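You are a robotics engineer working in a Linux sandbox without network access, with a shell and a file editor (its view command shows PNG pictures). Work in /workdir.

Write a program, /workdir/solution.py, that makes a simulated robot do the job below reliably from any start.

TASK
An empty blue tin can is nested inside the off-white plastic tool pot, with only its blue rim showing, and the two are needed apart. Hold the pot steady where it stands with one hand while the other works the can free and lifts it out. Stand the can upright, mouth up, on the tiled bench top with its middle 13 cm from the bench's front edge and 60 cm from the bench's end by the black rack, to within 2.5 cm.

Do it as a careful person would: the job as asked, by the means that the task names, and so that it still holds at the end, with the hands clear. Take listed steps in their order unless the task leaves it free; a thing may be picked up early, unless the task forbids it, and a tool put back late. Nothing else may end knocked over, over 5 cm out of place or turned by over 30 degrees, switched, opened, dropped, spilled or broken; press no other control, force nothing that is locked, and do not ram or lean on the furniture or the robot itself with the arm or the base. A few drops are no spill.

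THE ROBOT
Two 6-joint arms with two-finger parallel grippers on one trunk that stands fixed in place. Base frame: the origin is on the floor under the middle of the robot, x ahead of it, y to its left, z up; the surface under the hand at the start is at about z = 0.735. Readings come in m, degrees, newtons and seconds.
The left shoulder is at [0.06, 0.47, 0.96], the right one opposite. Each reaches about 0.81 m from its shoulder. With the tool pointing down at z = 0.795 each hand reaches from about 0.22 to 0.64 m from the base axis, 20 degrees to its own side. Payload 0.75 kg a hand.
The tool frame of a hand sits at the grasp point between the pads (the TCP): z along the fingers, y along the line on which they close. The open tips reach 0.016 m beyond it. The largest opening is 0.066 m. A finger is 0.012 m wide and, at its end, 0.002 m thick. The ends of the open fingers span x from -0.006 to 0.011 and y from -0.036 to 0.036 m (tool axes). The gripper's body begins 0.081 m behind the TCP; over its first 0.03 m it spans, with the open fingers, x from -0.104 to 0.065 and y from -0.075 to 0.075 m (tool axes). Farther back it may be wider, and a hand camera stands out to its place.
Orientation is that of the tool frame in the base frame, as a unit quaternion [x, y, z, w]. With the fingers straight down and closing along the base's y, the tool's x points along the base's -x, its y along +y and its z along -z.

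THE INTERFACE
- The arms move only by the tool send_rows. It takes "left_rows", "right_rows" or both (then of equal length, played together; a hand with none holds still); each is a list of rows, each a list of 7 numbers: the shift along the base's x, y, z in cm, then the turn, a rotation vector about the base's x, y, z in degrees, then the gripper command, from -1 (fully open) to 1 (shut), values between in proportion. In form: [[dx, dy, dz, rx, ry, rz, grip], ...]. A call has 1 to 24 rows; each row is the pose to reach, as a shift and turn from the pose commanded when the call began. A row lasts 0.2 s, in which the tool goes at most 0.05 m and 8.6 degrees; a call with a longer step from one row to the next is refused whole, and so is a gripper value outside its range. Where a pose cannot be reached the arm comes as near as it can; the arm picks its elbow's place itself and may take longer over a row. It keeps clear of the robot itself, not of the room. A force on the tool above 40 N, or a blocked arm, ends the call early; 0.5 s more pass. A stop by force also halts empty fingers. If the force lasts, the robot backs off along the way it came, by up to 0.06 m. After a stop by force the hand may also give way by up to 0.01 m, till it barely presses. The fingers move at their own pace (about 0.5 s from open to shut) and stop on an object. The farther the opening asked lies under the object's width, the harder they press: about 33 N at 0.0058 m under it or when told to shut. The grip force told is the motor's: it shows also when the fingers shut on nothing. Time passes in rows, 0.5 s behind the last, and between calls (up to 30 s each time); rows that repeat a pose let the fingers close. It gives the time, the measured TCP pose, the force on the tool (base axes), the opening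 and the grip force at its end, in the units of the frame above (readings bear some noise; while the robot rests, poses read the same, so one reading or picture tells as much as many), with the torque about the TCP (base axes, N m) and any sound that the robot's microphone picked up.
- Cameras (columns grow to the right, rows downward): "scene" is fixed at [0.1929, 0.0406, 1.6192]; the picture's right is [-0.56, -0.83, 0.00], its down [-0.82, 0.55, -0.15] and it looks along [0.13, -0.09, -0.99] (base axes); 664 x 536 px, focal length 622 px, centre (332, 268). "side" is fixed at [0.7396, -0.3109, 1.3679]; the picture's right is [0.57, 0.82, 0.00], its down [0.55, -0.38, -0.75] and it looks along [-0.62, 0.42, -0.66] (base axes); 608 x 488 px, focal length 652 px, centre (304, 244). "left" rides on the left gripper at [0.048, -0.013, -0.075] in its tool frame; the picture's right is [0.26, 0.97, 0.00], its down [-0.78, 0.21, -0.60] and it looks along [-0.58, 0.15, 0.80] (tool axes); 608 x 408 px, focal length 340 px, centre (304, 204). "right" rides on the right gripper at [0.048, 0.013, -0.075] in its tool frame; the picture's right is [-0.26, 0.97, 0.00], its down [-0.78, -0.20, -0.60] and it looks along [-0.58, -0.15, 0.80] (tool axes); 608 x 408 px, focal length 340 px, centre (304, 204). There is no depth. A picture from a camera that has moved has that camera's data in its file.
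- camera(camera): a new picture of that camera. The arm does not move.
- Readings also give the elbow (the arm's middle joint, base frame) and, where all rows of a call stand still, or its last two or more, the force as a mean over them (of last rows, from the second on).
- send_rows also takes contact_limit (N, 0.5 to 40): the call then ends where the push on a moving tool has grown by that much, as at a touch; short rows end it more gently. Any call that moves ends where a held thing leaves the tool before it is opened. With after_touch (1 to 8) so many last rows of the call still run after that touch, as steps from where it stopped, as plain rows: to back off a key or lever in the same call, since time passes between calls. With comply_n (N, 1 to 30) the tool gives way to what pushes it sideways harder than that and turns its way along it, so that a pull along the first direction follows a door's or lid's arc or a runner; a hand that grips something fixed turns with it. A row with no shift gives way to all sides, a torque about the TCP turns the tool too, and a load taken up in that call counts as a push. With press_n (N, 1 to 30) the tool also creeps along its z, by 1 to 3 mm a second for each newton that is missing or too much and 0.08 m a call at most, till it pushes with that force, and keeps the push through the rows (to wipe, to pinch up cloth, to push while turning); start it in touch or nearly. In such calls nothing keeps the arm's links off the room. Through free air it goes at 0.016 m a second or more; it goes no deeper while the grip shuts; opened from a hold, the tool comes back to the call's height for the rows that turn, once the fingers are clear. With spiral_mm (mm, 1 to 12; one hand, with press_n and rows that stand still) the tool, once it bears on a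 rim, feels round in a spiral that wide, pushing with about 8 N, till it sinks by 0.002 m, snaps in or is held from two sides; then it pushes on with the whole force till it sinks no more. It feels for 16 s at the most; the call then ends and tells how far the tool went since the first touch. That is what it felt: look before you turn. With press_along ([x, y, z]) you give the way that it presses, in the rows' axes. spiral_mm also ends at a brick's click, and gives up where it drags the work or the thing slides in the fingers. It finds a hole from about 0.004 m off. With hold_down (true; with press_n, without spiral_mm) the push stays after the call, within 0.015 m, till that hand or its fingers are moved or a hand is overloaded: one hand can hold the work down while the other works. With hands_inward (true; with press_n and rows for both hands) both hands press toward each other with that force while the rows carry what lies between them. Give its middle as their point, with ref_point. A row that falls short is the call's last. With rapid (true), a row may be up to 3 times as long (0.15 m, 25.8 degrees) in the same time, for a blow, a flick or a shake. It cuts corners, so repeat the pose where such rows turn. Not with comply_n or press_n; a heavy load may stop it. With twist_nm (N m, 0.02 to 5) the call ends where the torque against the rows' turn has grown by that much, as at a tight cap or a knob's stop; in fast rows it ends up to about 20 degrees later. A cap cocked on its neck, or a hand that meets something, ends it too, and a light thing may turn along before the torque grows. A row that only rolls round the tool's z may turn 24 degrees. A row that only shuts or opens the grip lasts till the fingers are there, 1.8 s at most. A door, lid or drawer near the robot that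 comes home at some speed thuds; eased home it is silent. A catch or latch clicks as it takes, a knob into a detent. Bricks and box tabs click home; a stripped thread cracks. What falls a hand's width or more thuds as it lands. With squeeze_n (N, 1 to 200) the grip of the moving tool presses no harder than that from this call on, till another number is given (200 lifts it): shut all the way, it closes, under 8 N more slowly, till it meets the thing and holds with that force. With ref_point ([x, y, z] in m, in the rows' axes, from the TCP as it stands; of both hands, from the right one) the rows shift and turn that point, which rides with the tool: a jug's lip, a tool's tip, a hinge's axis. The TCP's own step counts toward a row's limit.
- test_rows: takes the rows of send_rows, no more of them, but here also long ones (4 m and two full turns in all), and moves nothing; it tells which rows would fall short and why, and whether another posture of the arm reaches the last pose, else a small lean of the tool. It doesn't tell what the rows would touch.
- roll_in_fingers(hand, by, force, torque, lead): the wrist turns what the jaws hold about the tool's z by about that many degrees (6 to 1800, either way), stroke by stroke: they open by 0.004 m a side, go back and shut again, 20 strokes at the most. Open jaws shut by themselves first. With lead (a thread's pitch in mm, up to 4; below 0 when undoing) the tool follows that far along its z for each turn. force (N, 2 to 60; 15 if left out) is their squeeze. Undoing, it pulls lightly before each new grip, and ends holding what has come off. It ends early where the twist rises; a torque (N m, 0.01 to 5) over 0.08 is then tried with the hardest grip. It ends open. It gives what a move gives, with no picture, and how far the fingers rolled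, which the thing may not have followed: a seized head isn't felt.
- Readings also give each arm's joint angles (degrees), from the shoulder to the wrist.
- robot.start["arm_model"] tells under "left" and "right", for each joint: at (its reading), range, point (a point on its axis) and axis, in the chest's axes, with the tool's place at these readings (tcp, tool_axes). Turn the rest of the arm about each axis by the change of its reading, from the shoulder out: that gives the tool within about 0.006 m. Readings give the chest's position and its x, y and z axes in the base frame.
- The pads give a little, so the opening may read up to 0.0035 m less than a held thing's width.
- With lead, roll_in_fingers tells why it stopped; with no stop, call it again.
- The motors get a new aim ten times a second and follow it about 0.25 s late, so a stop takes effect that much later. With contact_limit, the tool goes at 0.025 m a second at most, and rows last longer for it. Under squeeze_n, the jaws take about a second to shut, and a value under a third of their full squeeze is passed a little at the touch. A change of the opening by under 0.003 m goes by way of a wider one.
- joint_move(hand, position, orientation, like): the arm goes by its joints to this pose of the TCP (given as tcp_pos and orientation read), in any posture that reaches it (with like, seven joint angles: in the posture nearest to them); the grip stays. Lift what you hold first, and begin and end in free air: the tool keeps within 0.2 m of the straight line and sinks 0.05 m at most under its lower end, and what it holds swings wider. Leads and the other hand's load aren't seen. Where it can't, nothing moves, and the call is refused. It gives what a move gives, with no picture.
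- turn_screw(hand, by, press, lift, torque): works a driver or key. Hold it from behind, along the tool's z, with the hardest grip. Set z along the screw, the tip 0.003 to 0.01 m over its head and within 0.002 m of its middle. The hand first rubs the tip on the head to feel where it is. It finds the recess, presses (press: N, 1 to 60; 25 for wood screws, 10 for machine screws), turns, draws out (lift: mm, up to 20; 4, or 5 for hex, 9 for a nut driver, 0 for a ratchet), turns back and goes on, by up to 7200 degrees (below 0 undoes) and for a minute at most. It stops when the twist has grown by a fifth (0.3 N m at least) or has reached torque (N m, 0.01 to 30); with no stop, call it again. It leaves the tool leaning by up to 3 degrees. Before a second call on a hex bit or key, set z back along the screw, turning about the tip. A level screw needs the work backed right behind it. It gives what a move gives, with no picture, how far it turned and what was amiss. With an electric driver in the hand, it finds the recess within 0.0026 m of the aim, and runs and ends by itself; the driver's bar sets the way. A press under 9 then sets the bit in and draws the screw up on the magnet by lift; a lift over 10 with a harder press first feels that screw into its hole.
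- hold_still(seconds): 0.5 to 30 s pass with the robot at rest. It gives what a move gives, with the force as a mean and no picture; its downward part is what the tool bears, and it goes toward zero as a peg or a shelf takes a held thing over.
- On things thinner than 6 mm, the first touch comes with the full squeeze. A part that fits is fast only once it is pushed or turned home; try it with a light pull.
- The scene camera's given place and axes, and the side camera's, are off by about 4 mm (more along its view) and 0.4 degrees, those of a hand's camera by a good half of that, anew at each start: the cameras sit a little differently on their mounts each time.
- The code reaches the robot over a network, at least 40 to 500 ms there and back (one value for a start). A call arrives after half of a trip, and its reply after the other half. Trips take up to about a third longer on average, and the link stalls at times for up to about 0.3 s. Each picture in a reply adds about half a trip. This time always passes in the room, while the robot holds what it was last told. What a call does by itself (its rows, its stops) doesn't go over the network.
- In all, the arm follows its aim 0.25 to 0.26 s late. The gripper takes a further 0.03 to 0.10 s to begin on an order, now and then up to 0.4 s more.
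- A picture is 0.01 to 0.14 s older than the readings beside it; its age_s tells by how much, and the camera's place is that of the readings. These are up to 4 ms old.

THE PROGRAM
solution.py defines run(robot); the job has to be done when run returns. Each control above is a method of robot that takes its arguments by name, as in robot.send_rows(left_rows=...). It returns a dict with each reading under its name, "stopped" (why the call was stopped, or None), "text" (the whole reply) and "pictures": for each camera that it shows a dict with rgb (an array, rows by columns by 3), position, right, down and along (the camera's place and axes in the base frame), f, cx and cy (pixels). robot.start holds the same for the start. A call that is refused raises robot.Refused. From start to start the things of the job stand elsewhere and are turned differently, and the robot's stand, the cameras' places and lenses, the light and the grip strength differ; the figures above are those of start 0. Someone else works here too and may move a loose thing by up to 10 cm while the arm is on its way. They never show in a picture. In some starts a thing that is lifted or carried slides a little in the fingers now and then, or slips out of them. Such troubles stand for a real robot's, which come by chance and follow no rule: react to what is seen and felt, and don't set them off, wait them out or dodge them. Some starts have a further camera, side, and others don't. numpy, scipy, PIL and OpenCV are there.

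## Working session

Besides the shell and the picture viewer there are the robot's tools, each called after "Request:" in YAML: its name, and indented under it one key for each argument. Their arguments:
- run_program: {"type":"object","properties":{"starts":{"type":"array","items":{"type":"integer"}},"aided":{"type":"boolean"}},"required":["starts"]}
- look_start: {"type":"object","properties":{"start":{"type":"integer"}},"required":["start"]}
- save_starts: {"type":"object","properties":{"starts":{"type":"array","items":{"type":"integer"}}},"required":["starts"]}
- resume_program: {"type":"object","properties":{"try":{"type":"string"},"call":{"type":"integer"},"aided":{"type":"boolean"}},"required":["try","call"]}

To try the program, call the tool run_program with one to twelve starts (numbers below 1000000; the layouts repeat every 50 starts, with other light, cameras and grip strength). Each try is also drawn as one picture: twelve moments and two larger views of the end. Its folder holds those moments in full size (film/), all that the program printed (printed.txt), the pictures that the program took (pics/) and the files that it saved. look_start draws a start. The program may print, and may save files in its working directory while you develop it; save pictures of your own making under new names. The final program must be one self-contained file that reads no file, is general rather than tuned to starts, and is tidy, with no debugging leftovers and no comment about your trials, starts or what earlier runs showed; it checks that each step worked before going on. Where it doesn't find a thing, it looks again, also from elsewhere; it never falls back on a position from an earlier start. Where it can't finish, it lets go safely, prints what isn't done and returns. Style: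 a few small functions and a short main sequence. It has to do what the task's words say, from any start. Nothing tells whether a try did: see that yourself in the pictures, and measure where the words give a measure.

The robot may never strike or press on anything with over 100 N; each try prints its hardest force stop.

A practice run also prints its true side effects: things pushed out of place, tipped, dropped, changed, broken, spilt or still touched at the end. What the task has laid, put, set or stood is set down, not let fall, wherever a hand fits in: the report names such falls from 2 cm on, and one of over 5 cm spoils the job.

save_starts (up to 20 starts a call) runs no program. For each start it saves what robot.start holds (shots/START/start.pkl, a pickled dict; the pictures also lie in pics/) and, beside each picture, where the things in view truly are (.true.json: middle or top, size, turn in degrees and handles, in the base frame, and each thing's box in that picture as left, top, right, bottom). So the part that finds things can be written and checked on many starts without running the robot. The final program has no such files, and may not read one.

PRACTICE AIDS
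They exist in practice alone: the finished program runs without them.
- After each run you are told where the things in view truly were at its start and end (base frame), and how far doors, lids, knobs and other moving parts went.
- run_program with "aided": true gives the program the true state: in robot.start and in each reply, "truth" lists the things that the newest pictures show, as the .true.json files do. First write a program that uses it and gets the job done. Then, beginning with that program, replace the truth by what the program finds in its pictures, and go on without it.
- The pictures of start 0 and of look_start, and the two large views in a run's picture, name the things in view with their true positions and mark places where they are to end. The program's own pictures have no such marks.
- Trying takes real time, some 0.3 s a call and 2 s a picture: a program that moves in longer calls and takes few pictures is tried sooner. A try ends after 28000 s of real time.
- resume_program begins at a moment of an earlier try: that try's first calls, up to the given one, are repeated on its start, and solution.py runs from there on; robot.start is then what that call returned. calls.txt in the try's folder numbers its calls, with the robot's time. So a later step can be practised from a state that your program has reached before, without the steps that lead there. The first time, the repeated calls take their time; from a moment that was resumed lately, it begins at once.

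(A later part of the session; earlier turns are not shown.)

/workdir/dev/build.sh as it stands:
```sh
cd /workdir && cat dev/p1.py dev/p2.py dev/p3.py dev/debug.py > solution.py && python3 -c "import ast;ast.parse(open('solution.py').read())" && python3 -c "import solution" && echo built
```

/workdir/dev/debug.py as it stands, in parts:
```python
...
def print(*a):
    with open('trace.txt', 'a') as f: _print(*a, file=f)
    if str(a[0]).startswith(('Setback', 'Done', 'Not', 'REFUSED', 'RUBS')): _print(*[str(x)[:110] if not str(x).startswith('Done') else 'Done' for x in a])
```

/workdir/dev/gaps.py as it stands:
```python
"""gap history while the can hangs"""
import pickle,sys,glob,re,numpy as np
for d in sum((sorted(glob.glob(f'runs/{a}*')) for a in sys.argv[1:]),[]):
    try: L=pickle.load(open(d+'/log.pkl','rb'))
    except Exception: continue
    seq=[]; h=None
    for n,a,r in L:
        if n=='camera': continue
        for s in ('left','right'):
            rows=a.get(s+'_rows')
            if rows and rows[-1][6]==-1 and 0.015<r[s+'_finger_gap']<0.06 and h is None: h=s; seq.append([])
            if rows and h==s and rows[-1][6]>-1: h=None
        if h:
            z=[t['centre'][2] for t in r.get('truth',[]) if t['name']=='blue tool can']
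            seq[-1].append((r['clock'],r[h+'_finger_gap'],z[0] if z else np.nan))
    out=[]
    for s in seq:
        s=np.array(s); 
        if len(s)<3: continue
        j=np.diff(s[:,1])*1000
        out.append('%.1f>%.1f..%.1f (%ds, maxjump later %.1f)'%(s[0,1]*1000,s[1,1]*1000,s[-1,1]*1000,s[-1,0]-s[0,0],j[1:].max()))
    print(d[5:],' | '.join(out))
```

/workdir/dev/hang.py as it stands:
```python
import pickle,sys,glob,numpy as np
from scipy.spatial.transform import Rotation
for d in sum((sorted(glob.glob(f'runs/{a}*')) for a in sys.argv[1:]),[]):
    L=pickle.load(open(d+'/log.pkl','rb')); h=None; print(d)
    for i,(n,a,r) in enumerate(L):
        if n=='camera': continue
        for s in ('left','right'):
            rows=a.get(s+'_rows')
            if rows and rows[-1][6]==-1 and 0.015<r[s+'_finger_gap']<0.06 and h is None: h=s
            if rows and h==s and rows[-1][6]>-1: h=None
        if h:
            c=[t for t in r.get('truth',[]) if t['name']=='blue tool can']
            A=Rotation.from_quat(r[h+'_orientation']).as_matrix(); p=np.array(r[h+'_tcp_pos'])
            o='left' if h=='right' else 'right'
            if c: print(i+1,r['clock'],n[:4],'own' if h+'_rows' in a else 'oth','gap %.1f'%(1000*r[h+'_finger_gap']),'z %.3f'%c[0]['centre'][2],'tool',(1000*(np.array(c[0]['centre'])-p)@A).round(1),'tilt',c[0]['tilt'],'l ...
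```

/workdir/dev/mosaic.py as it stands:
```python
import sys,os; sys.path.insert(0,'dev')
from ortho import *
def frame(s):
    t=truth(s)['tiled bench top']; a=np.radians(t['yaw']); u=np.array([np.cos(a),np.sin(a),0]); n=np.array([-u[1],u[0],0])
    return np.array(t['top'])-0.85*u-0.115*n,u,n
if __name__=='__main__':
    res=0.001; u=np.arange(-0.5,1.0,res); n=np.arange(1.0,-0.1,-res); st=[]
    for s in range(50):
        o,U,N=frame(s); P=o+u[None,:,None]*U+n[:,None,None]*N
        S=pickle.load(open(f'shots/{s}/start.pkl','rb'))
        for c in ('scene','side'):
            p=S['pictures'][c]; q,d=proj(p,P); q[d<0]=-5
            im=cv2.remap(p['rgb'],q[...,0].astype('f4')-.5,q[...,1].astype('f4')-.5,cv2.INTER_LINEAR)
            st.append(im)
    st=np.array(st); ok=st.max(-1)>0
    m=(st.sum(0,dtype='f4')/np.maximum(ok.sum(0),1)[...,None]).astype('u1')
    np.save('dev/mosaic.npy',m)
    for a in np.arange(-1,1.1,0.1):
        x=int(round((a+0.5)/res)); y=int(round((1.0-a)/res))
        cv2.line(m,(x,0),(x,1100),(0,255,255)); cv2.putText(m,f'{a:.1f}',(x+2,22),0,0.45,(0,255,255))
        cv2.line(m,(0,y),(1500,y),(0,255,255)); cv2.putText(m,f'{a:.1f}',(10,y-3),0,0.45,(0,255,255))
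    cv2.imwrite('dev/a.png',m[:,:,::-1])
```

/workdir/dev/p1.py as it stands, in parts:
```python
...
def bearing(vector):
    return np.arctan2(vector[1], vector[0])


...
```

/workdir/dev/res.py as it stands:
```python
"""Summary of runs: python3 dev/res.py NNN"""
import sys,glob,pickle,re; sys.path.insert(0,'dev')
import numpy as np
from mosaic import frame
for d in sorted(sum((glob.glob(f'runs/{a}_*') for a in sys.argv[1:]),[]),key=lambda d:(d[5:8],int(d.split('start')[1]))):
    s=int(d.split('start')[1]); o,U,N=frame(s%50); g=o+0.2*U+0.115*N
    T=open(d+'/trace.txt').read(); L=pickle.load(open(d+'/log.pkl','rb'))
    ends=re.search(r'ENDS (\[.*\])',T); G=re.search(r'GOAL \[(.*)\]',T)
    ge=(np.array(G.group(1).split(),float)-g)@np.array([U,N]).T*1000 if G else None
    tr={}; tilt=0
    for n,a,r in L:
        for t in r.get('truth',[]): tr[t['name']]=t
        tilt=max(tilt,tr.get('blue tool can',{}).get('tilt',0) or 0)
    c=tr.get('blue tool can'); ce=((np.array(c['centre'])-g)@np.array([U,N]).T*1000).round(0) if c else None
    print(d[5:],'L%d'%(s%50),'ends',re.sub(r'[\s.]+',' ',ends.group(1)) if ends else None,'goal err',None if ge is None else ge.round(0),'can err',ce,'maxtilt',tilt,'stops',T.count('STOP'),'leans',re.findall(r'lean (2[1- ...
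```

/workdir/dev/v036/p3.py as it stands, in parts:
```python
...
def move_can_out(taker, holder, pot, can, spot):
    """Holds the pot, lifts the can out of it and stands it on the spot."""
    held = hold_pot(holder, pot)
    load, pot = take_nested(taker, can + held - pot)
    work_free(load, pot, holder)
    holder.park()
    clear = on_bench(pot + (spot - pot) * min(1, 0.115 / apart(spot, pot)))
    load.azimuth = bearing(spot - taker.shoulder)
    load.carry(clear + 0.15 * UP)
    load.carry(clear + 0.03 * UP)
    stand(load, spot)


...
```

```bash
cd /workdir; tail -32 runs/037_start338/trace.txt | cut -c1-250; python3 dev/hang.py 037_start338
```

```text
 55 t105 R move [ 0.4796 -0.0027  0.8573] err [-1.2 -1.1 -6.8] [-0.3  0.7 -0.3] F [23.  25.2 -8.6] gap 0.0297 | pot [0.487, -0.006, 0.798] y-43.0 t0; can [0.488, -0.005, 0.798] y-44.0 t5;
     drift 2.3
 56 t107 R move [ 0.4783 -0.0057  0.8888] err [-1.7 -0.9 -1.7] [-0.2  0.4 -0. ] F [11.4 12.5 -8.5] gap 0.0305 | pot [0.487, -0.006, 0.798] y-43.0 t0; can [0.487, -0.006, 0.834] y-43.0 t7;
     drift 2.4
 57 t109 R move [ 0.477  -0.0087  0.9194] err [0.6 0.7 0.8] [-0.1 -0.2  0.2] F [18.8 19.4 -5.2] gap 0.0308 | pot [0.488, -0.006, 0.798] y-42.0 t0; can [0.489, -0.006, 0.867] y-42.0 t9;
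     drift 2.3
 58 t113 R move [ 0.4729 -0.0183  0.994 ] err [-0.1 -0.9 -0.7] [-0.3  0.1 -0.2] F [ -0.4   1.1 -11.4] gap 0.0308 | pot [0.488, -0.006, 0.798] y-42.0 t0; can [0.485, -0.015, 0.94] y-42.0 t13;
 59 t115 L move [0.4353 0.022  0.878 ] err [ 2.8 -1.5  4.1] [-0.9 -0.2  0.3] F [  6.5 -11.4 -10.4] gap 0.0 | pot [0.488, -0.006, 0.798] y-42.0 t0; can [0.486, -0.014, 0.942] y-42.0 t13;
 60 t117 L move [0.39   0.053  0.9501] err [ 0.  -0.8  3.6] [-0.5 -0.5  0.1] F [  9.5 -12.6  -7.7] gap 0.0 | pot [0.488, -0.006, 0.798] y-42.0 t0; can [0.486, -0.014, 0.943] y-42.0 t14;
 61 t119 L set_gap 0.066 at [0.3899 0.0521 0.954 ] F [-0.1 -1.   0.2] gap 0.0659 | pot [0.488, -0.006, 0.798] y-42.0 t0; can [0.487, -0.014, 0.944] y-42.0 t14;
 62 t122 L jump [0.3401 0.4701 1.0899] err [-1.3 -0.2 -1.7] q [  0.2 -15.    0.  100.7  -0.2  94.3  89.6] lean 0
 63 t126 R move [0.4048 0.0624 0.9929] err [-1.3 -0.5 -1.4] [2.2 1.5 6.2] F [ -9.4 -12.9  -2.3] gap 0.0313 | pot [0.488, -0.006, 0.798] y-42.0 t0; can [0.418, 0.071, 0.938] y-46.0 t19;
 64 t129 R move [0.4104 0.0709 0.8748] err [ 1.5 -0.5 -0.1] [3.1 1.8 5.2] F [-16.5 -21.6  -1.1] gap 0.0313 | pot [0.488, -0.006, 0.798] y-42.0 t0; can [0.424, 0.076, 0.821] y-48.0 t14;
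 65 t130 R move [0.4106 0.0713 0.8668] err [-0.4  0.6  1.6] [3.  1.9 5.5] F [ -9.4 -13.4   1.1] gap 0.0316 | pot [0.488, -0.006, 0.798] y-42.0 t0; can [0.423, 0.078, 0.815] y-48.0 t14;
 66 t130 R look True q 1.00 22511 twist [0.5 1.5 0.4] shift [-5.6 -5.6  6.2]
     mouth 0.031 [0.4098 0.0685 0.8644] score 0.55
     held [-0.7  3.3 -0.5]
 67 t134 R move [0.4114 0.0687 0.8614] err [ 0.5  0.2 -2.1] [2.8 1.9 5.2] F [ -8.4 -11.7   0.3] gap 0.0316 | pot [0.488, -0.006, 0.798] y-42.0 t0; can [0.421, 0.075, 0.808] y-48.0 t13;
 68 t136 R move [0.412  0.0695 0.8575] err [0.3 0.3 1.3] [2.9 1.8 5.3] F [-15.3 -24.1  -0.7] gap 0.0316 | pot [0.488, -0.006, 0.798] y-42.0 t0; can [0.421, 0.076, 0.807] y-48.0 t13;
 69 t137 R move [0.412  0.0695 0.8535] err [ 0.4 -0.   3. ] [3.  1.8 5.3] F [4.  4.9 3.6] gap 0.0316 | pot [0.488, -0.006, 0.798] y-42.0 t0; can [0.422, 0.076, 0.805] y-48.0 t13;
 70 t139 R move [0.412  0.0695 0.8495] err [-0.7 -1.5 -2. ] [2.4 2.2 5.4] F [-13.9 -22.   -0.4] gap 0.0319 | pot [0.488, -0.006, 0.798] y-42.0 t0; can [0.42, 0.074, 0.796] y-48.0 t12;
 71 t141 R move [0.412  0.0695 0.8455] err [-0.3 -1.   1.9] [2.4 2.1 5.4] F [-13.6 -19.2   2.8] gap 0.0319 | pot [0.488, -0.006, 0.798] y-42.0 t0; can [0.421, 0.075, 0.796] y-48.0 t12;
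 72 t142 R move [0.412  0.0695 0.8415] err [0.5 0.1 6.1] [2.8 1.8 5.3] F [-5.9 -9.2  6.5] gap 0.0319 | pot [0.488, -0.006, 0.798] y-42.0 t0; can [0.422, 0.076, 0.796] y-48.0 t12;
 73 t144 R move [0.412  0.0695 0.8375] err [ 1.9  1.8 10.2] [3.5 1.4 5.2] F [ 5.4  8.6 10.9] gap 0.0319 | pot [0.488, -0.006, 0.798] y-42.0 t0; can [0.423, 0.078, 0.796] y-48.0 t13;
 74 t146 R set_gap 0.01 at [0.414  0.0723 0.8462] F [6.4 6.4 7. ] gap 0.01 | pot [0.488, -0.006, 0.798] y-42.0 t0; can [0.427, 0.086, 0.793] y-50.0 t5;
 75 t148 R move [0.414  0.0723 0.8582] err [1.5 2.  7.9] [ 0.9 -0.4 -0. ] F [-1.9 -0.9 -9.3] gap 0.0097 | pot [0.488, -0.006, 0.798] y-42.0 t0; can [0.428, 0.09, 0.79] y-51.0 t0;
 76 t150 R move [0.4023 0.0446 0.9581] err [0.8 0.9 5.3] [ 0.7 -0.3  0.2] F [14.4 22.5 -0.5] gap 0.0097 | pot [0.488, -0.006, 0.798] y-42.0 t0; can [0.428, 0.09, 0.79] y-51.0 t0;
 77 t152 R set_gap 0.066 at [0.4029 0.044  0.9631] F [ 7.1 11.1 -3.1] gap 0.0659 | pot [0.488, -0.006, 0.798] y-42.0 t0; can [0.428, 0.09, 0.79] y-51.0 t0;
 78 t154 R jump [ 0.3401 -0.4699  1.0899] err [2.6 1.7 2.6] q [  0.2 -14.7   0.   99.5   0.3  94.4  90.4] lean 0
     mouth 0.0435 [ 0.4787 -0.009   0.86  ] score 0.91
     mouth 0.031 [0.4212 0.0847 0.845 ] score 0.83
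Done: the can stands at its place, apart from the pot.
runs/037_start338
53 101.4 send own gap 24.8 z 0.794 tool [-26.8   3.5  34.3] tilt 1 lean 22.3 roll 1.0 holder z 0.8694
55 105.1 send own gap 29.7 z 0.798 tool [-22.5   2.5  38.4] tilt 5 lean 24.1 roll 1.0 holder z 0.8694
56 107.2 send own gap 30.5 z 0.834 tool [-21.3   2.3  39.6] tilt 7 lean 24.9 roll 1.2 holder z 0.8694
57 109.4 send own gap 30.8 z 0.867 tool [-21.    2.3  39.8] tilt 9 lean 26.4 roll 1.7 holder z 0.8692
58 112.6 send own gap 30.8 z 0.940 tool [-21.5   2.3  39.7] tilt 13 lean 30.1 roll 1.5 holder z 0.8692
59 114.7 send oth gap 31.1 z 0.942 tool [-20.6   2.5  40.1] tilt 13 lean 30.2 roll 1.6 holder z 0.8854
60 117.0 send oth gap 31.1 z 0.943 tool [-21.2   2.3  40.4] tilt 14 lean 30.5 roll 1.7 holder z 0.957
61 118.8 send oth gap 31.1 z 0.944 tool [-21.2   2.8  40.5] tilt 14 lean 30.6 roll 1.8 holder z 0.9573
62 122.1 join oth gap 31.3 z 0.946 tool [-21.2   2.6  40.5] tilt 14 lean 30.6 roll 1.7 holder z 1.0882
63 125.5 send own gap 31.3 z 0.938 tool [-20.7   3.9  40.7] tilt 19 lean 35.7 roll -1.0 holder z 1.0891
64 128.7 send own gap 31.3 z 0.821 tool [-20.9   4.1  40.3] tilt 14 lean 30.9 roll -1.7 holder z 1.09
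65 130.4 send own gap 31.6 z 0.815 tool [-19.8   4.4  40.5] tilt 14 lean 30.5 roll -1.7 holder z 1.0904
67 133.8 send own gap 31.6 z 0.808 tool [-20.4   4.   40.2] tilt 13 lean 29.6 roll -1.5 holder z 1.0909
68 135.5 send own gap 31.6 z 0.807 tool [-20.4   3.6  40.7] tilt 13 lean 29.1 roll -1.5 holder z 1.0911
69 137.2 send own gap 31.6 z 0.805 tool [-19.8   4.3  40.7] tilt 13 lean 29.3 roll -1.5 holder z 1.0913
70 139.0 send own gap 31.9 z 0.796 tool [-20.    3.8  40.6] tilt 12 lean 28.5 roll -1.5 holder z 1.0918
71 140.7 send own gap 31.9 z 0.796 tool [-19.4   4.   40.8] tilt 12 lean 28.6 roll -1.5 holder z 1.0921
72 142.4 send own gap 31.9 z 0.796 tool [-19.8   4.1  40.8] tilt 12 lean 29.1 roll -1.4 holder z 1.0923
73 144.3 send own gap 31.9 z 0.796 tool [-20.4   3.7  40.7] tilt 13 lean 29.9 roll -1.4 holder z 1.0926
```

View /workdir/runs/037_start338/film.png

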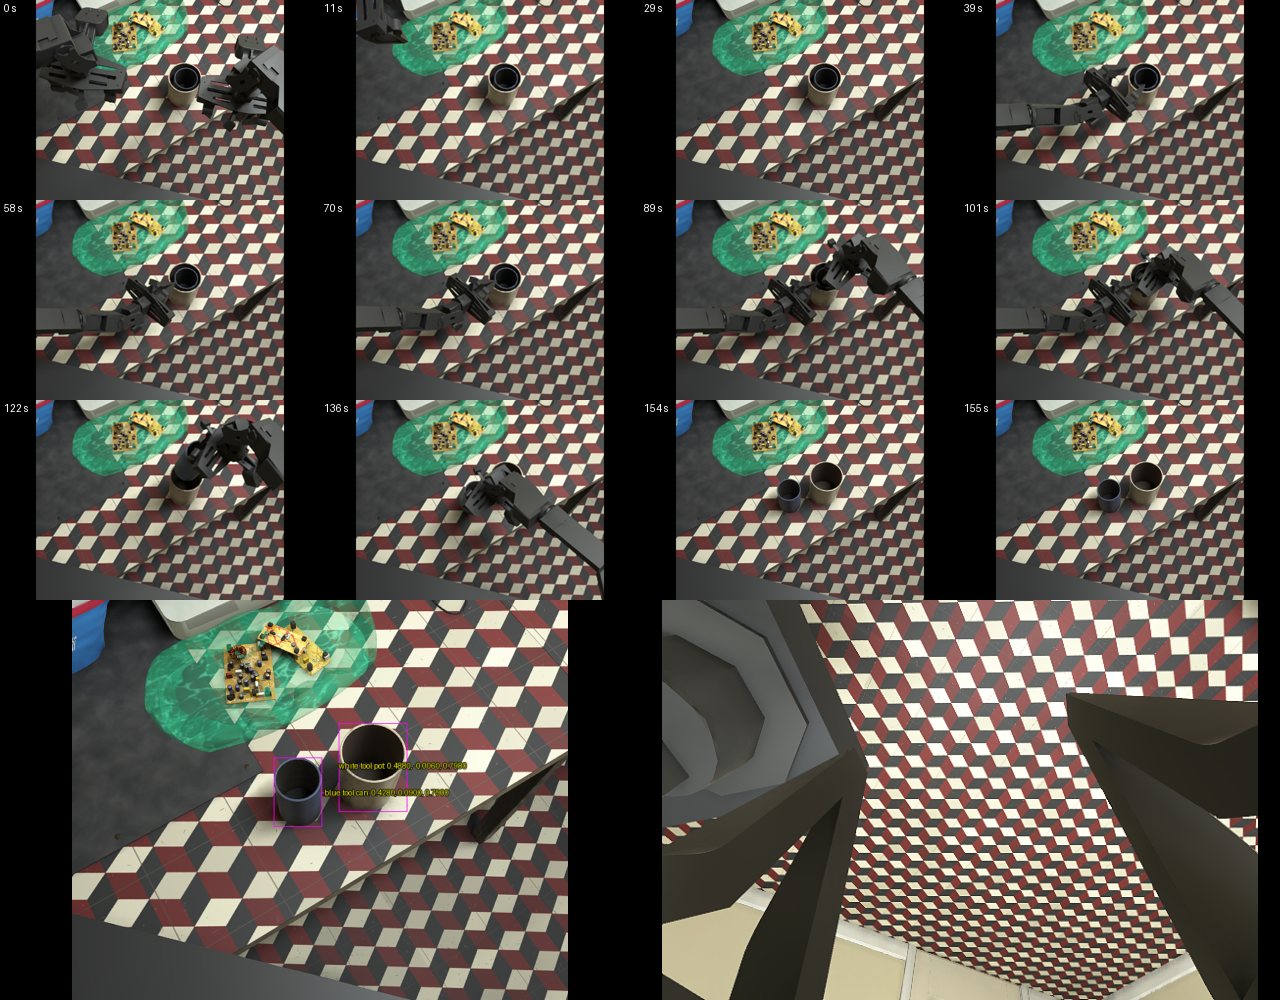

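```bash
cd /workdir; python3 - <<'E'
import pickle,numpy as np
L=pickle.load(open('runs/037_start338/log.pkl','rb'))
for i in range(56,76):
    n,a,r=L[i]; print(i+1,n,r.get('right_joint angles'))
import glob
s=pickle.load(open(sorted(glob.glob('shots/*/start.pkl'))[0],'rb'))
print(s['arm_model']['right']['range'])
E
for d in runs/036_* runs/037_*; do echo -n "$d "; grep -B3 "set_gap 0.01" $d/trace.txt | grep move | tail -1 | cut -c1-110; done
```

```text
57 send_rows [45.0, 43.7, 0.0, 54.9, 9.8, 56.6, 153.8]
58 send_rows [44.1, 36.2, 0.0, 55.5, 11.4, 60.1, 153.7]
59 send_rows [44.0, 36.1, 0.0, 55.4, 11.4, 60.2, 153.7]
60 send_rows [44.0, 36.1, 0.0, 55.3, 11.4, 60.2, 153.7]
61 send_rows [44.0, 36.0, 0.0, 55.2, 11.4, 60.2, 153.7]
62 joint_move [44.0, 35.9, 0.0, 55.1, 11.4, 60.3, 153.7]
63 send_rows [55.1, 36.6, 0.0, 57.3, 6.5, 50.9, 170.4]
64 send_rows [55.1, 47.9, 0.0, 57.4, 6.8, 44.3, 170.3]
65 send_rows [55.3, 48.6, 0.0, 57.1, 6.7, 44.2, 170.4]
66 camera None
67 send_rows [55.3, 49.1, 0.0, 57.3, 6.6, 44.5, 170.2]
68 send_rows [55.3, 49.7, 0.0, 56.1, 6.5, 45.5, 170.2]
69 send_rows [55.3, 49.7, 0.0, 56.6, 6.5, 44.8, 170.2]
70 send_rows [55.3, 50.5, 0.0, 56.7, 6.4, 44.9, 170.2]
71 send_rows [55.3, 50.5, 0.0, 56.6, 6.4, 44.7, 170.2]
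72 send_rows [55.3, 50.6, 0.0, 56.6, 6.4, 44.3, 170.2]
73 send_rows [55.3, 50.6, 0.0, 56.8, 6.5, 43.1, 170.2]
74 send_rows [55.4, 50.7, 0.0, 57.1, 6.5, 42.4, 170.1]
75 send_rows [55.3, 49.2, 0.0, 56.3, 6.7, 43.7, 170.1]
76 send_rows [54.6, 36.8, 0.0, 60.1, 6.2, 52.6, 170.4]
[[-175.0, 175.0], [-104.0, 70.0], [0.0, 0.0], [2.0, 178.0], [-175.0, 175.0], [-105.0, 126.0], [-175.0, 175.0]]
runs/036_start213  64 t126 R move [0.3852 0.1127 0.8326] err [ 1.1  4.9 10.3] [2.6 0.7 2.9] F [ 9.2 15.2  8.8] gap 0.0328 | pot 
runs/036_start301  58 t116 R move [0.3523 0.1267 0.8411] err [2.9 2.9 8.9] [4.6 1.9 6.4] F [2.9 4.8 9.6] gap 0.034 | pot [0.435,
runs/036_start303 110 t203 R move [ 0.6252 -0.1304  0.8371] err [1.5 1.9 7.5] [ 0.7 -0.4 -0.3] F [12.5  5.1  8.8] gap 0.0352 | p
runs/036_start318  60 t141 R move [0.3642 0.0713 0.8376] err [1.5 0.6 7.5] [1.1 0.8 2.4] F [-1.  -1.7  6.9] gap 0.0325 | pot [0.
runs/036_start328  67 t126 R move [0.3531 0.1309 0.8369] err [1.5 2.1 9.9] [2.  0.8 3. ] F [-3.9 -6.9 10.4] gap 0.0317 | pot [0.
runs/036_start331  59 t125 R move [0.3841 0.1002 0.8328] err [ 1.3  2.3 10. ] [3.5 1.7 5.3] F [-3.3 -4.8  8.4] gap 0.0323 | pot 
runs/036_start335  61 t118 L move [0.3974 0.1052 0.8465] err [1.9 0.1 7. ] [-1.2 -0.1 -1.8] F [-5.8  5.  10.2] gap 0.0398 | pot 
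runs/036_start338  66 t126 R move [0.4118 0.072  0.8396] err [0.6 1.5 7.1] [3.2 1.5 5.5] F [1.1 1.8 6.6] gap 0.0302 | pot [0.487
runs/036_start341  59 t113 R move [0.3905 0.1002 0.8367] err [1.8 1.6 7.8] [2.6 0.7 4.4] F [ -7.9 -12.8   4. ] gap 0.0307 | pot 
runs/036_start355  61 t118 R move [0.3284 0.0262 0.8352] err [2.9 4.1 9.1] [3.7 2.  4.3] F [ 4.6  8.9 12. ] gap 0.0311 | pot [0.
runs/036_start369  64 t123 R move [0.3459 0.1312 0.8451] err [0.6 0.9 8.2] [2.9 1.5 5.4] F [ -9.8 -21.5   4.7] gap 0.0355 | pot 
runs/036_start379  59 t110 R move [0.4274 0.0709 0.838 ] err [1.7 1.6 6.8] [2.  0.4 2.9] F [2.2 2.8 6.5] gap 0.0399 | pot [0.57,
runs/037_start303  97 t185 R move [0.3958 0.0962 0.8373] err [1.7 2.2 9.2] [3.7 0.8 5.7] F [-6.8 -9.9  6.2] gap 0.04 | pot [0.61
runs/037_start318  62 t147 R move [0.3625 0.0702 0.8367] err [ 0.6 -0.   7.6] [1.5 1.2 2. ] F [-0.5 -2.3  8.5] gap 0.031 | pot [
runs/037_start338  73 t144 R move [0.412  0.0695 0.8375] err [ 1.9  1.8 10.2] [3.5 1.4 5.2] F [ 5.4  8.6 10.9] gap 0.0319 | pot 
runs/037_start369  72 t140 R move [0.3461 0.1297 0.8442] err [0.8 1.2 8.3] [2.7 1.3 4.6] F [-10.9 -19.8   6. ] gap 0.0348 | pot 
runs/037_start456 117 t255 R move [ 0.6178 -0.1987  0.842 ] err [1.8 0.9 7. ] [ 0.4 -0.2 -0.8] F [ 2.6 -0.7  9.9] gap 0.0567 | p
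runs/037_start459 136 t291 R move [ 0.6357 -0.2035  0.8358] err [ 2.8 -1.3 10.1] [ 0.8 -0.6 -0.7] F [16.9  4.2 14.1] gap 0.0378 
runs/037_start460 116 t226 R move [ 0.6278 -0.2104  0.8461] err [2.4 3.4 9.9] [ 0.8 -1.2 -0.5] F [4.7 2.7 9.5] gap 0.058 | pot [
runs/037_start477 118 t230 R move [ 0.6085 -0.1911  0.8473] err [1.4 2.  9.5] [ 0.3 -0.8 -0. ] F [-18.2  -7.3   3.2] gap 0.057 |
runs/037_start482 122 t243 R move [ 0.6542 -0.2331  0.8442] err [4.2 4.2 8.7] [ 0.8 -1.3 -0.6] F [19.   7.9  9.3] gap 0.0562 | p
runs/037_start494 117 t219 R move [ 0.6501 -0.1558  0.838 ] err [ 1.5 -0.7  6.9] [ 0.5 -0.3 -0.3] F [ 7.4  0.3 13. ] gap 0.0362 
runs/037_start495 112 t222 R move [ 0.6492 -0.237   0.8521] err [1.6 1.3 8.6] [ 0.2 -0.8 -0.1] F [-16.9  -4.5   0.9] gap 0.058 |
runs/037_start496  65 t124 R move [0.3897 0.086  0.8309] err [1.2 2.4 9.1] [2.3 0.8 3.5] F [1.  4.1 8.7] gap 0.036 | pot [0.314,
```

```bash
cd /workdir; python3 - <<'E'
p='dev/p3.py'; s=open(p).read()
s=s.replace("    load.azimuth = bearing(spot - taker.shoulder)\n","    load.azimuth = bearing(spot - taker.shoulder) - taker.side * np.radians(10)  # as straight as the wrist can roll\n")
open(p,'w').write(s)
E
sh dev/build.sh; awk 'length>120' dev/p3.py
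```

```text
built
```

Request:
run_program:
  starts: [338,369,301,331,335,379,328,355]
  aided: true

```text
start 338: the program ran to its end; ended at 140 s after 74 calls; force stops 0; side effects: none; picture: runs/038_start338/film.png
truly, at the start (base frame, m): white tool pot middle [0.483, -0.002, 0.798], turned -45.0 degrees; blue tool can middle [0.486, -0.006, 0.794], turned -45.0 degrees; tiled bench top top [0.884, -0.389, 0.735], turned -45.0 degrees
truly, at the end (base frame, m): white tool pot middle [0.486, -0.006, 0.798], turned -43.0 degrees; blue tool can middle [0.427, 0.082, 0.79], turned -42.0 degrees
Done

start 369: the program ran to its end; ended at 144 s after 79 calls; force stops 0; side effects: none; picture: runs/038_start369/film.png
truly, at the start (base frame, m): white tool pot middle [0.414, -0.052, 0.798], turned -45.0 degrees; blue tool can middle [0.418, -0.056, 0.794], turned -45.0 degrees; tiled bench top top [0.813, -0.318, 0.735], turned -45.0 degrees; green carrier bag middle [0.581, 0.279, 0.762]; brown scrap board middle [0.58, 0.311, 0.746], turned -70.0 degrees; key scrap board middle [0.651, 0.233, 0.746], turned -35.0 degrees; yellow scrap board middle [0.651, 0.266, 0.758], turned -13.0 degrees
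truly, at the end (base frame, m): white tool pot middle [0.417, -0.056, 0.798], turned -44.0 degrees; blue tool can middle [0.36, 0.15, 0.79], turned -37.0 degrees; white woven sack middle [0.621, 0.67, 0.846], turned -45.0 degrees
Done

start 301: the program ran to its end; ended at 123 s after 65 calls; force stops 0; side effects: none; picture: runs/038_start301/film.png
truly, at the start (base frame, m): white tool pot middle [0.434, -0.033, 0.798], turned -45.0 degrees; blue tool can middle [0.438, -0.036, 0.794], turned -45.0 degrees; tiled bench top top [0.813, -0.318, 0.735], turned -45.0 degrees; green carrier bag middle [0.581, 0.279, 0.762]; brown scrap board middle [0.58, 0.311, 0.746], turned -70.0 degrees; yellow scrap board middle [0.651, 0.266, 0.758], turned -13.0 degrees; key scrap board middle [0.651, 0.233, 0.746], turned -35.0 degrees; cooker less key middle [0.728, 0.432, 0.895], slid to -0.0 (shut 0.0, open 0.001); cooker more key middle [0.745, 0.415, 0.895], slid to -0.0 (shut 0.0, open 0.001); cooker rice key middle [0.762, 0.398, 0.895], slid to -0.0 (shut 0.0, open 0.001); cooker timer key middle [0.747, 0.437, 0.895], slid to -0.0 (shut 0.0, open 0.001); cooker soup key middle [0.764, 0.42, 0.895], slid to -0.0 (shut 0.0, open 0.001); cooker milk key middle [0.779, 0.381, 0.894], slid to -0.0 (shut 0.0, open 0.001); cooker fry key middle [0.781, 0.403, 0.894], slid to -0.0 (shut 0.0, open 0.001); stored circuit board middle [0.709, 0.436, 0.755], turned -48.0 degrees; stored circuit board middle [0.748, 0.465, 0.818], turned -42.0 degrees
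truly, at the end (base frame, m): white tool pot middle [0.435, -0.035, 0.798], turned -44.0 degrees; blue tool can middle [0.358, 0.136, 0.79], turned -39.0 degrees; white woven sack middle [0.621, 0.67, 0.846], turned -45.0 degrees
truly, parts that move: cooker less key slides from 0 (shut) to 1 (open) mm: -0 at the start, -0 to -0 on the way, -0 at the end; cooker more key slides from 0 (shut) to 1 (open) mm: -0 at the start, -0 to -0 on the way, -0 at the end; cooker rice key slides from 0 (shut) to 1 (open) mm: -0 at the start, -0 to -0 on the way, -0 at the end; cooker timer key slides from 0 (shut) to 1 (open) mm: -0 at the start, -0 to -0 on the way, -0 at the end; cooker soup key slides from 0 (shut) to 1 (open) mm: -0 at the start, -0 to -0 on the way, -0 at the end; cooker milk key slides from 0 (shut) to 1 (open) mm: -0 at the start, -0 to -0 on the way, -0 at the end; cooker fry key slides from 0 (shut) to 1 (open) mm: -0 at the start, -0 to -0 on the way, -0 at the end
Done

start 331: the program ran to its end; ended at 162 s after 81 calls; force stops 0; side effects: none; picture: runs/038_start331/film.png
truly, at the start (base frame, m): white tool pot middle [0.475, -0.062, 0.798], turned -45.0 degrees; blue tool can middle [0.479, -0.066, 0.794], turned -45.0 degrees; tiled bench top top [0.849, -0.354, 0.735], turned -45.0 degrees; green carrier bag middle [0.616, 0.244, 0.762]; brown scrap board middle [0.615, 0.276, 0.746], turned -70.0 degrees
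truly, at the end (base frame, m): white tool pot middle [0.476, -0.063, 0.798], turned -44.0 degrees; blue tool can middle [0.391, 0.105, 0.79], turned -31.0 degrees; white woven sack middle [0.656, 0.635, 0.846], turned -45.0 degrees
Done

start 335: the program ran to its end; ended at 128 s after 69 calls; force stops 0; side effects: none; picture: runs/038_start335/film.png
truly, at the start (base frame, m): white tool pot middle [0.557, 0.02, 0.798], turned -45.0 degrees; blue tool can middle [0.561, 0.016, 0.794], turned -45.0 degrees; tiled bench top top [0.849, -0.354, 0.735], turned -45.0 degrees; green carrier bag middle [0.616, 0.244, 0.762]; brown scrap board middle [0.615, 0.276, 0.746], turned -70.0 degrees; yellow scrap board middle [0.686, 0.231, 0.758], turned -13.0 degrees; key scrap board middle [0.686, 0.198, 0.746], turned -35.0 degrees; stored circuit board middle [0.745, 0.401, 0.755], turned -48.0 degrees
truly, at the end (base frame, m): white tool pot middle [0.556, 0.023, 0.798], turned -44.0 degrees; blue tool can middle [0.394, 0.104, 0.79], turned -37.0 degrees
RUBS 0.01901452831732664
Done

start 379: the program ran to its end; ended at 120 s after 67 calls; force stops 0; side effects: none; picture: runs/038_start379/film.png
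truly, at the start (base frame, m): white tool pot middle [0.57, -0.038, 0.798], turned -45.0 degrees; blue tool can middle [0.573, -0.041, 0.794], turned -45.0 degrees; tiled bench top top [0.884, -0.389, 0.735], turned -45.0 degrees; green carrier bag middle [0.651, 0.209, 0.762]; brown scrap board middle [0.651, 0.241, 0.746], turned -70.0 degrees
truly, at the end (base frame, m): white tool pot middle [0.572, -0.039, 0.798], turned -46.0 degrees; blue tool can middle [0.425, 0.067, 0.79], turned -36.0 degrees
Done

start 328: the program ran to its end; ended at 135 s after 75 calls; force stops 0; side effects: none; picture: runs/038_start328/film.png
truly, at the start (base frame, m): white tool pot middle [0.602, -0.121, 0.798], turned -45.0 degrees; blue tool can middle [0.605, -0.124, 0.794], turned -45.0 degrees; tiled bench top top [0.813, -0.318, 0.735], turned -45.0 degrees; green carrier bag middle [0.581, 0.279, 0.762]; brown scrap board middle [0.58, 0.311, 0.746], turned -70.0 degrees; key scrap board middle [0.651, 0.233, 0.746], turned -35.0 degrees; yellow scrap board middle [0.651, 0.266, 0.758], turned -13.0 degrees
truly, at the end (base frame, m): white tool pot middle [0.602, -0.121, 0.798], turned -45.0 degrees; blue tool can middle [0.357, 0.138, 0.79], turned -26.0 degrees; tiled bench top top [0.813, -0.318, 0.735], turned -45.0 degrees; white woven sack middle [0.621, 0.67, 0.846], turned -45.0 degrees
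truly, parts that move: long nose pliers handle turns from 0 (shut) to 32 (open) degrees: 0 at the start, 0 to 0 on the way, 0 at the end; red clip jaw turns from 0 (shut) to 28 (open) degrees: -0 at the start, -0 to -0 on the way, -0 at the end
Done

start 355: the program ran to its end; ended at 123 s after 67 calls; force stops 0; side effects: none; picture: runs/038_start355/film.png
truly, at the start (base frame, m): white tool pot middle [0.474, -0.064, 0.798], turned -45.0 degrees; blue tool can middle [0.477, -0.067, 0.794], turned -45.0 degrees; tiled bench top top [0.778, -0.424, 0.735], turned -45.0 degrees; green carrier bag middle [0.545, 0.173, 0.762]; brown scrap board middle [0.545, 0.205, 0.746], turned -70.0 degrees; yellow scrap board middle [0.615, 0.16, 0.758], turned -13.0 degrees; key scrap board middle [0.615, 0.127, 0.746], turned -35.0 degrees; cooker less key middle [0.692, 0.326, 0.895], slid to -0.0 (shut 0.0, open 0.001)
truly, at the end (base frame, m): white tool pot middle [0.475, -0.066, 0.798], turned -45.0 degrees; blue tool can middle [0.323, 0.036, 0.79], turned -35.0 degrees; tiled bench top top [0.778, -0.424, 0.735], turned -45.0 degrees; white woven sack middle [0.585, 0.564, 0.846], turned -45.0 degrees; cooker less key middle [0.692, 0.326, 0.895], slid to -0.0 (shut 0.0, open 0.001); cooker timer key middle [0.711, 0.331, 0.895], slid to -0.0 (shut 0.0, open 0.001)
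truly, parts that move: cooker less key slides from 0 (shut) to 1 (open) mm: -0 at the start, -0 to -0 on the way, -0 at the end; cooker timer key slides from 0 (shut) to 1 (open) mm: -0 at the start, -0 to -0 on the way, -0 at the end; cooker soup key slides from 0 (shut) to 1 (open) mm: -0 at the start, -0 to -0 on the way, -0 at the end; long nose pliers handle turns from 0 (shut) to 32 (open) degrees: 0 at the start, 0 to 0 on the way, 0 at the end; cooker power key slides from 0 (shut) to 2 (open) mm: -0 at the start, -0 to -0 on the way, -0 at the end
Done
```

```bash
cd /workdir; python3 dev/res.py 038 | sed 's/ends \[[^]]*\]//'; python3 dev/gaps.py 038; for d in runs/038_*; do echo -n "$d "; grep -B3 "set_gap 0.01" $d/trace.txt | grep move | tail -1 | cut -c1-90; done; grep -B6 -A8 RUBS runs/038_start335/trace.txt | cut -c1-230
```

```text
038_start301 L1  goal err [6. 1.] can err [ 7. -1.] maxtilt 11 stops 0 leans ['23'] held [-1.9 -1.8 1.6] [1.5 2.1 0.7]
038_start328 L28  goal err [ 4. -2.] can err [5. 0.] maxtilt 12 stops 0 leans ['25'] held [-1.4 -0.3 0.7] [2.1 2. 0.9]
038_start331 L31  goal err [-1.  1.] can err [2. 1.] maxtilt 8 stops 0 leans ['23'] held [0.4 1.8 1.6] [1.2 1.4 1. ]
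038_start335 L35  goal err [7. 3.] can err [4. 2.] maxtilt 13 stops 0 leans ['32'] held [-0.5 -3.9 0.8] [ 0.7 -0.4 2.4]
038_start338 L38  goal err [-4. -0.] can err [-6. 10.] maxtilt 17 stops 0 leans ['23'] held [ 0.3 -0.6 1.4] [1.6 2.1 1.4]
038_start355 L5  goal err [14.  1.] can err [3. 4.] maxtilt 6 stops 0 leans ['23'] held [-2.9 0.4 1.2] [1.3 1.9 2.2]
038_start369 L19  goal err [-5.  5.] can err [-1. 11.] maxtilt 17 stops 0 leans ['23'] held [-2.4 -1.5 -0.8] [ 2. 3.2 -1.8]
038_start379 L29  goal err [-0.  2.] can err [ 3. -2.] maxtilt 9 stops 0 leans ['32'] held [0.2 2.4 0.5] [-0.6 -0.5 2.3]
038_start301 29.3>30.0..31.5 (41s, maxjump later 0.3)
038_start328 29.2>29.9..32.0 (42s, maxjump later 1.4)
038_start331 32.1>32.3..33.4 (44s, maxjump later 0.3)
038_start335 33.0>34.8..42.6 (46s, maxjump later 5.0)
038_start338 26.2>30.0..31.3 (41s, maxjump later 0.3)
038_start355 27.8>30.7..31.8 (41s, maxjump later 0.4)
038_start369 26.4>31.3..34.2 (39s, maxjump later 1.9)
038_start379 33.2>39.9..40.3 (41s, maxjump later 0.2)
runs/038_start301  58 t112 R move [0.3556 0.1284 0.8395] err [1.7 1.7 7.9] [ 0.7 -0.2 -0.2] F [ 6.8  7.9 11.
runs/038_start328  68 t125 R move [0.3528 0.127  0.8395] err [1.3 1.9 7.5] [ 0.5 -0.4 -0. ] F [3.1 4.9 6.3] 
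runs/038_start331  74 t150 R move [0.3859 0.0962 0.8324] err [0.7 4.8 9.9] [ 1.3 -0.7  0.4] F [ 8.  14.4  6.
runs/038_start335  62 t117 L move [0.3973 0.1053 0.8441] err [ 3.1 -2.7 10.1] [-1.3 -0.8  1.1] F [ 1.9  0.3 
runs/038_start338  67 t129 R move [0.4118 0.0704 0.8362] err [ 0.5  1.  10.2] [ 0.5 -0.3  0.2] F [ 3.2  4.3 
runs/038_start355  60 t113 R move [0.3307 0.0256 0.8364] err [0.8 2.2 8.1] [ 0.9 -0.2 -0.3] F [-1.8 -2.7  9.
runs/038_start369  72 t133 R move [0.3488 0.1298 0.8432] err [1.5 2.2 9.1] [ 0.9 -0.4 -0.3] F [ 6.5 10.7 10.
runs/038_start379  60 t110 R move [0.4272 0.0717 0.8351] err [2.3 2.1 8.7] [ 0.8 -0.4 -0.5] F [-6.5 -7.5  8.
     mouth 0.031 [0.5694 0.0144 0.847 ] score 0.54
     held [-0.5 -3.9  0.8]
     drift 0.3
 42 t74 L move [0.5702 0.0237 0.8658] err [ -4.   -3.6 -10.1] [ 0.5  0.5 -0.2] F [ 22.5 -20.8  -2.8] gap 0.0348 | pot [0.556, 0.022, 0.799] y-45.0 t3; can [0.558, 0.02, 0.799] y-46.0 t7;
     drift 5.5
 43 t76 L move [0.5688 0.0262 0.8942] err [  0.1   4.3 -14.8] [ 1.1  1.2 -0.2] F [  8.3  -7.3 -10.7] gap 0.0398 | pot [0.557, 0.024, 0.798] y-44.0 t0; can [0.561, 0.028, 0.82] y-43.0 t6;
RUBS 0.01901452831732664
 44 t78 L move [0.5701 0.0302 0.8981] err [-1.8  1.  -5. ] [ 0.5  0.5 -0.2] F [ 14.  -12.9  -9.8] gap 0.04 | pot [0.557, 0.023, 0.798] y-44.0 t0; can [0.561, 0.029, 0.833] y-43.0 t7;
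     drift 3.1
 45 t80 L move [0.5683 0.0334 0.9279] err [-1.   1.3  0.4] [ 0.3 -0.2 -0.6] F [ 9.7 -8.  -8.8] gap 0.04 | pot [0.557, 0.023, 0.798] y-44.0 t0; can [0.561, 0.031, 0.869] y-44.0 t8;
     drift 3.1
 46 t83 L move [0.5629 0.0436 1.0017] err [-0.5 -0.1  3.3] [-0.2 -0.3 -0.1] F [  1.1  -1.6 -10.1] gap 0.04 | pot [0.557, 0.023, 0.798] y-44.0 t0; can [0.557, 0.037, 0.946] y-43.0 t12;
 47 t85 R move [ 0.5199 -0.0024  0.8807] err [-2.   0.9 -2.8] [ 0.2  0.4 -0.2] F [  8.   10.4 -10.1] gap 0.0 | pot [0.556, 0.023, 0.798] y-44.0 t0; can [0.558, 0.037, 0.948] y-43.0 t12;
 48 t88 R move [ 0.4719 -0.0283  0.9537] err [ 0.2 -0.5  4.8] [ 0.7 -0.3 -0. ] F [10.7 13.7 -6.9] gap 0.0 | pot [0.556, 0.023, 0.798] y-44.0 t0; can [0.558, 0.037, 0.95] y-43.0 t12;
 49 t90 R set_gap 0.066 at [ 0.472  -0.0283  0.9591] F [1.8 2.3 0.6] gap 0.066 | pot [0.556, 0.023, 0.798] y-44.0 t0; can [0.559, 0.037, 0.951] y-43.0 t12;
```

```bash
cd /workdir; python3 dev/hang.py 038_start335; sed -n '/R jump/,$p' runs/038_start335/trace.txt | sed -n 1,45p | cut -c1-220
```

```text
runs/038_start335
40 70.7 send own gap 33.0 z 0.794 tool [-30.5   2.6  36.6] tilt 0 lean 31.1 roll -0.4 holder z 0.868
42 74.1 send own gap 34.8 z 0.799 tool [-28.6   1.2  38.6] tilt 7 lean 36.9 roll -0.9 holder z 0.8693
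43 76.3 send own gap 39.8 z 0.820 tool [-27.8   1.8  42.6] tilt 6 lean 36.1 roll -0.5 holder z 0.8684
44 78.0 send own gap 40.0 z 0.833 tool [-28.7   1.4  42.8] tilt 7 lean 36.6 roll -0.9 holder z 0.8684
45 80.1 send own gap 40.0 z 0.869 tool [-27.9   1.6  42.7] tilt 8 lean 38.1 roll -1.3 holder z 0.8684
46 83.2 send own gap 40.0 z 0.946 tool [-28.3   2.   42.4] tilt 12 lean 41.9 roll -1.2 holder z 0.8684
47 85.2 send oth gap 40.0 z 0.948 tool [-27.9   1.5  42.5] tilt 12 lean 42.0 roll -1.3 holder z 0.8774
48 87.7 send oth gap 40.0 z 0.950 tool [-27.8   1.9  42.1] tilt 12 lean 42.2 roll -1.4 holder z 0.9581
49 89.8 send oth gap 40.0 z 0.951 tool [-27.5   1.3  42.5] tilt 12 lean 42.2 roll -1.5 holder z 0.9586
50 92.8 join oth gap 40.0 z 0.952 tool [-28.1   1.4  43. ] tilt 13 lean 42.5 roll -1.6 holder z 1.0921
51 95.7 send own gap 41.6 z 0.951 tool [-27.7   3.   43.6] tilt 2 lean 30.4 roll -1.7 holder z 1.0922
52 99.4 send own gap 41.9 z 0.825 tool [-26.9   3.   45.9] tilt 1 lean 29.9 roll -0.7 holder z 1.0919
53 102.3 send own gap 42.1 z 0.818 tool [-26.    2.2  46.7] tilt 2 lean 29.6 roll -1.7 holder z 1.0918
55 105.2 send own gap 42.1 z 0.810 tool [-26.    2.3  46.8] tilt 2 lean 29.7 roll -0.8 holder z 1.0921
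56 107.1 send own gap 42.4 z 0.802 tool [-25.7   2.4  46.7] tilt 1 lean 28.7 roll -0.2 holder z 1.0921
57 108.8 send own gap 42.4 z 0.801 tool [-26.3   2.2  46.6] tilt 2 lean 29.5 roll -0.7 holder z 1.0922
58 110.4 send own gap 42.4 z 0.794 tool [-26.2   2.6  46.9] tilt 1 lean 28.6 roll -0.6 holder z 1.0923
59 111.7 send own gap 42.4 z 0.793 tool [-25.2   2.5  46.8] tilt 2 lean 29.3 roll -0.8 holder z 1.0923
60 113.3 send own gap 42.4 z 0.791 tool [-25.4   2.3  47.4] tilt 2 lean 29.4 roll -0.6 holder z 1.0924
61 115.0 send own gap 42.4 z 0.790 tool [-27.9   2.3  46.2] tilt 0 lean 29.8 roll -0.4 holder z 1.0923
62 116.9 send own gap 42.6 z 0.790 tool [-28.1   2.3  45.9] tilt 0 lean 30.6 roll -0.4 holder z 1.0924
  2 t4 R jump [ 0.3401 -0.47    1.09  ] err [1.9 0.9 2.9] q [  0.2 -14.8   0.   99.6  -0.1  94.5  89.6] lean 0
  4 t6 L jump [0.365  0.1242 1.16  ] err [-3.2  6.6  8.8] q [ 44.2   7.8   0.   62.1   9.5  88.8 155.2] lean 23
  5 t6 L look True q 0.99 12371 twist [-2.4 -0.4  0.6] shift [7.3 2.7 9.2]
  6 t10 L move [0.3931 0.2092 1.16  ] err [-3.1  2.2  4.5] [-0.2 -0.3  0.1] F [ 14.4 -11.7   9.9] gap 0.066 | pot [0.557, 0.02, 0.798] y-45.0 t0; can [0.561, 0.016, 0.794] y-45.0 t0;
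  7 t10 L look True q 0.96 11174 twist [-2.3 -0.7  0.8] shift [8.6 0.5 7.2]
  8 t13 L move [0.407  0.2799 1.16  ] err [-0.3 -0.3  0.5] [ 0.  -0.2 -0. ] F [12.7 -9.1  6.6] gap 0.066 | pot [0.557, 0.02, 0.798] y-45.0 t0; can [0.561, 0.016, 0.794] y-45.0 t0;
  9 t13 L look True q 0.99 9183 twist [-1.7 -0.3  0.7] shift [12.1 -1.8  0.5]
 10 t17 L move [0.3857 0.3435 1.16  ] err [ 1.5 -0.5  3.2] [-0.4 -0.4 -0.2] F [13.5 -5.9  8.1] gap 0.066 | pot [0.557, 0.02, 0.798] y-45.0 t0; can [0.561, 0.016, 0.794] y-45.0 t0;
 11 t17 L look True q 0.88 9081 twist [-1.2 -1.3  0.2] shift [ 8.8 -4.3  5. ]
 12 t20 L move [0.3431 0.3858 1.16  ] err [-2.7  3.2  0.1] [ 0.3 -0.1  0.3] F [11.5 -4.3  8.5] gap 0.066 | pot [0.557, 0.02, 0.798] y-45.0 t0; can [0.561, 0.016, 0.794] y-45.0 t0;
 13 t20 L look True q 0.82 7562 twist [-1.3 -1.6  0.4] shift [ 3.5 -6.7  7.5]
 14 t24 L move [0.308  0.2938 1.16  ] err [ 1.4 -0.4 -0.3] [ 0.1 -0.  -0.1] F [ -8.6   5.9 -10.8] gap 0.066 | pot [0.557, 0.02, 0.798] y-45.0 t0; can [0.561, 0.016, 0.794] y-45.0 t0;
 15 t24 L look True q 0.97 6512 twist [-1.6 -1.2  0.4] shift [ 6.1 -5.4  6.1]
 16 t27 L jump [0.3401 0.47   1.09  ] err [ 0.3 -2.1  3. ] q [  0.4 -14.8   0.   99.6   0.1  95.   90.5] lean 0
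     ENDS [-519. -707. -708. -711. -710. -710.]
     GOAL [0.3967 0.1028 0.845 ]
     mouth 0.0435 [0.5615 0.0183 0.86  ] score 0.99
     mouth 0.031 [0.5664 0.0145 0.845 ] score 0.88
 19 t31 R jump [ 0.4901 -0.0216  0.9804] err [ 2.3 -1.6 16.4] q [ 52.7  24.7   0.   91.2 -92.   21.6 -76.7] lean 65
 20 t31 R look True q 0.96 26684 twist [ 0.6  0.3 -0.9] shift [ 7.  -1.1 -1.7]
     mouth 0.0435 [0.5628 0.0184 0.8583] score 0.99
 20 t31 R find pot [0.5628 0.0184 0.8583] score 0.99 moved [ 1.3  0.1 -1.7]
 21 t35 R move [ 0.5176 -0.0069  0.9137] err [-0.3 -0.2  0.8] [ 0.3  0.1 -0.3] F [-11.  -11.6   4.8] gap 0.066 | pot [0.557, 0.02, 0.798] y-45.0 t0; can [0.561, 0.016, 0.794] y-45.0 t0;
 22 t35 R look True q 0.99 25760 twist [ 0.7  0.3 -0.8] shift [ 8.6 -0.2 -1.3]
     mouth 0.0435 [0.564  0.0189 0.8595] score 0.99
 22 t35 R find pot [0.564  0.0189 0.8595] score 0.99 moved [1.2 0.5 1.2]
 23 t38 R move [ 0.5188 -0.0064  0.8919] err [ 1.1 -1.6 -1.6] [-0.3 -0.   0.1] F [1.5 2.3 4.5] gap 0.066 | pot [0.557, 0.02, 0.798] y-45.0 t0; can [0.561, 0.016, 0.794] y-45.0 t0;
 24 t38 R look True q 0.99 26206 twist [ 1.1 -0.3 -0.4] shift [ 7.2 -1.2 -2. ]
     mouth 0.0435 [0.5625 0.0184 0.8599] score 0.99
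 24 t38 R find pot [0.5625 0.0184 0.8599] score 0.99 moved [-1.5 -0.6  0.4]
 25 t41 R set_gap 0.0 at [ 0.519  -0.01    0.8888] F [-0.9  0.1  4.9] gap 0.0 | pot [0.557, 0.02, 0.798] y-45.0 t0; can [0.561, 0.016, 0.794] y-45.0 t0;
 26 t42 R move [ 0.5173 -0.0069  0.8783] err [ 1.4 -0.2  0.8] [-0.2 -0.5  0.1] F [ -9.1 -12.7   5.4] gap 0.0 | pot [0.557, 0.02, 0.798] y-45.0 t0; can [0.561, 0.016, 0.794] y-45.0 t0;
 27 t44 R move [ 0.5173 -0.0069  0.8703] err [-0.6  1.   0.8] [ 0.1 -0.2  0.1] F [2.7 2.3 4.5] gap 0.0 | pot [0.557, 0.02, 0.798] y-45.0 t0; can [0.561, 0.016, 0.794] y-45.0 t0;
 28 t45 R move [ 0.5173 -0.0069  0.8663] err [ 0.3 -1.3  0.1] [-0.3 -0.  -0.2] F [-5.3 -5.8  5.8] gap 0.0 | pot [0.557, 0.02, 0.798] y-45.0 t0; can [0.561, 0.016, 0.794] y-45.0 t0;
 29 t47 R move [ 0.5173 -0.0069  0.8623] err [1.3 0.1 4. ] [ 0.3  0.1 -0.1] F [-10.7 -12.6   8.6] gap 0.0 | pot [0.557, 0.02, 0.798] y-45.0 t0; can [0.561, 0.016, 0.794] y-45.0 t0;
 30 t48 R move [ 0.5173 -0.0069  0.8583] err [1.3 0.7 8. ] [ 0.3 -0.9 -0.2] F [ 0.9 -0.7  8.6] gap 0.0 | pot [0.557, 0.02, 0.798] y-45.0 t0; can [0.561, 0.017, 0.794] y-45.0 t0;
 31 t48 R look True q 0.96 15390 twist [ 0.6  0.1 -1. ] shift [8.4 2.7 0.5]
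     mouth 0.0435 [0.5639 0.0222 0.8609] score 0.72
 31 t48 R find pot [0.5639 0.0222 0.8609] score 0.72 moved [1.3 3.8 1. ]
PRESS 0.5
 32 t52 L jump [0.5588 0.0369 0.9699] err [-0.7  3.3  9.5] q [ 37.   47.2   0.   37.4  13.9  66.2 152.9] lean 32
 33 t52 L look True q 0.99 27495 twist [-2.  -0.7  0.8] shift [6.9 0.4 9.8]
     mouth 0.031 [0.5682 0.0165 0.845 ] score 0.87
 33 t52 L find can [0.5682 0.0165 0.845 ] score 0.87 moved [-0.6 -1.9 -0.9]
 34 t56 L move [0.5657 0.0211 0.9061] err [-2.1 -1.6 -5.3] [-0.1  0.5  0.1] F [-9.8  8.7  2.5] gap 0.066 | pot [0.557, 0.02, 0.798] y-45.0 t0; can [0.561, 0.017, 0.794] y-45.0 t0;
```

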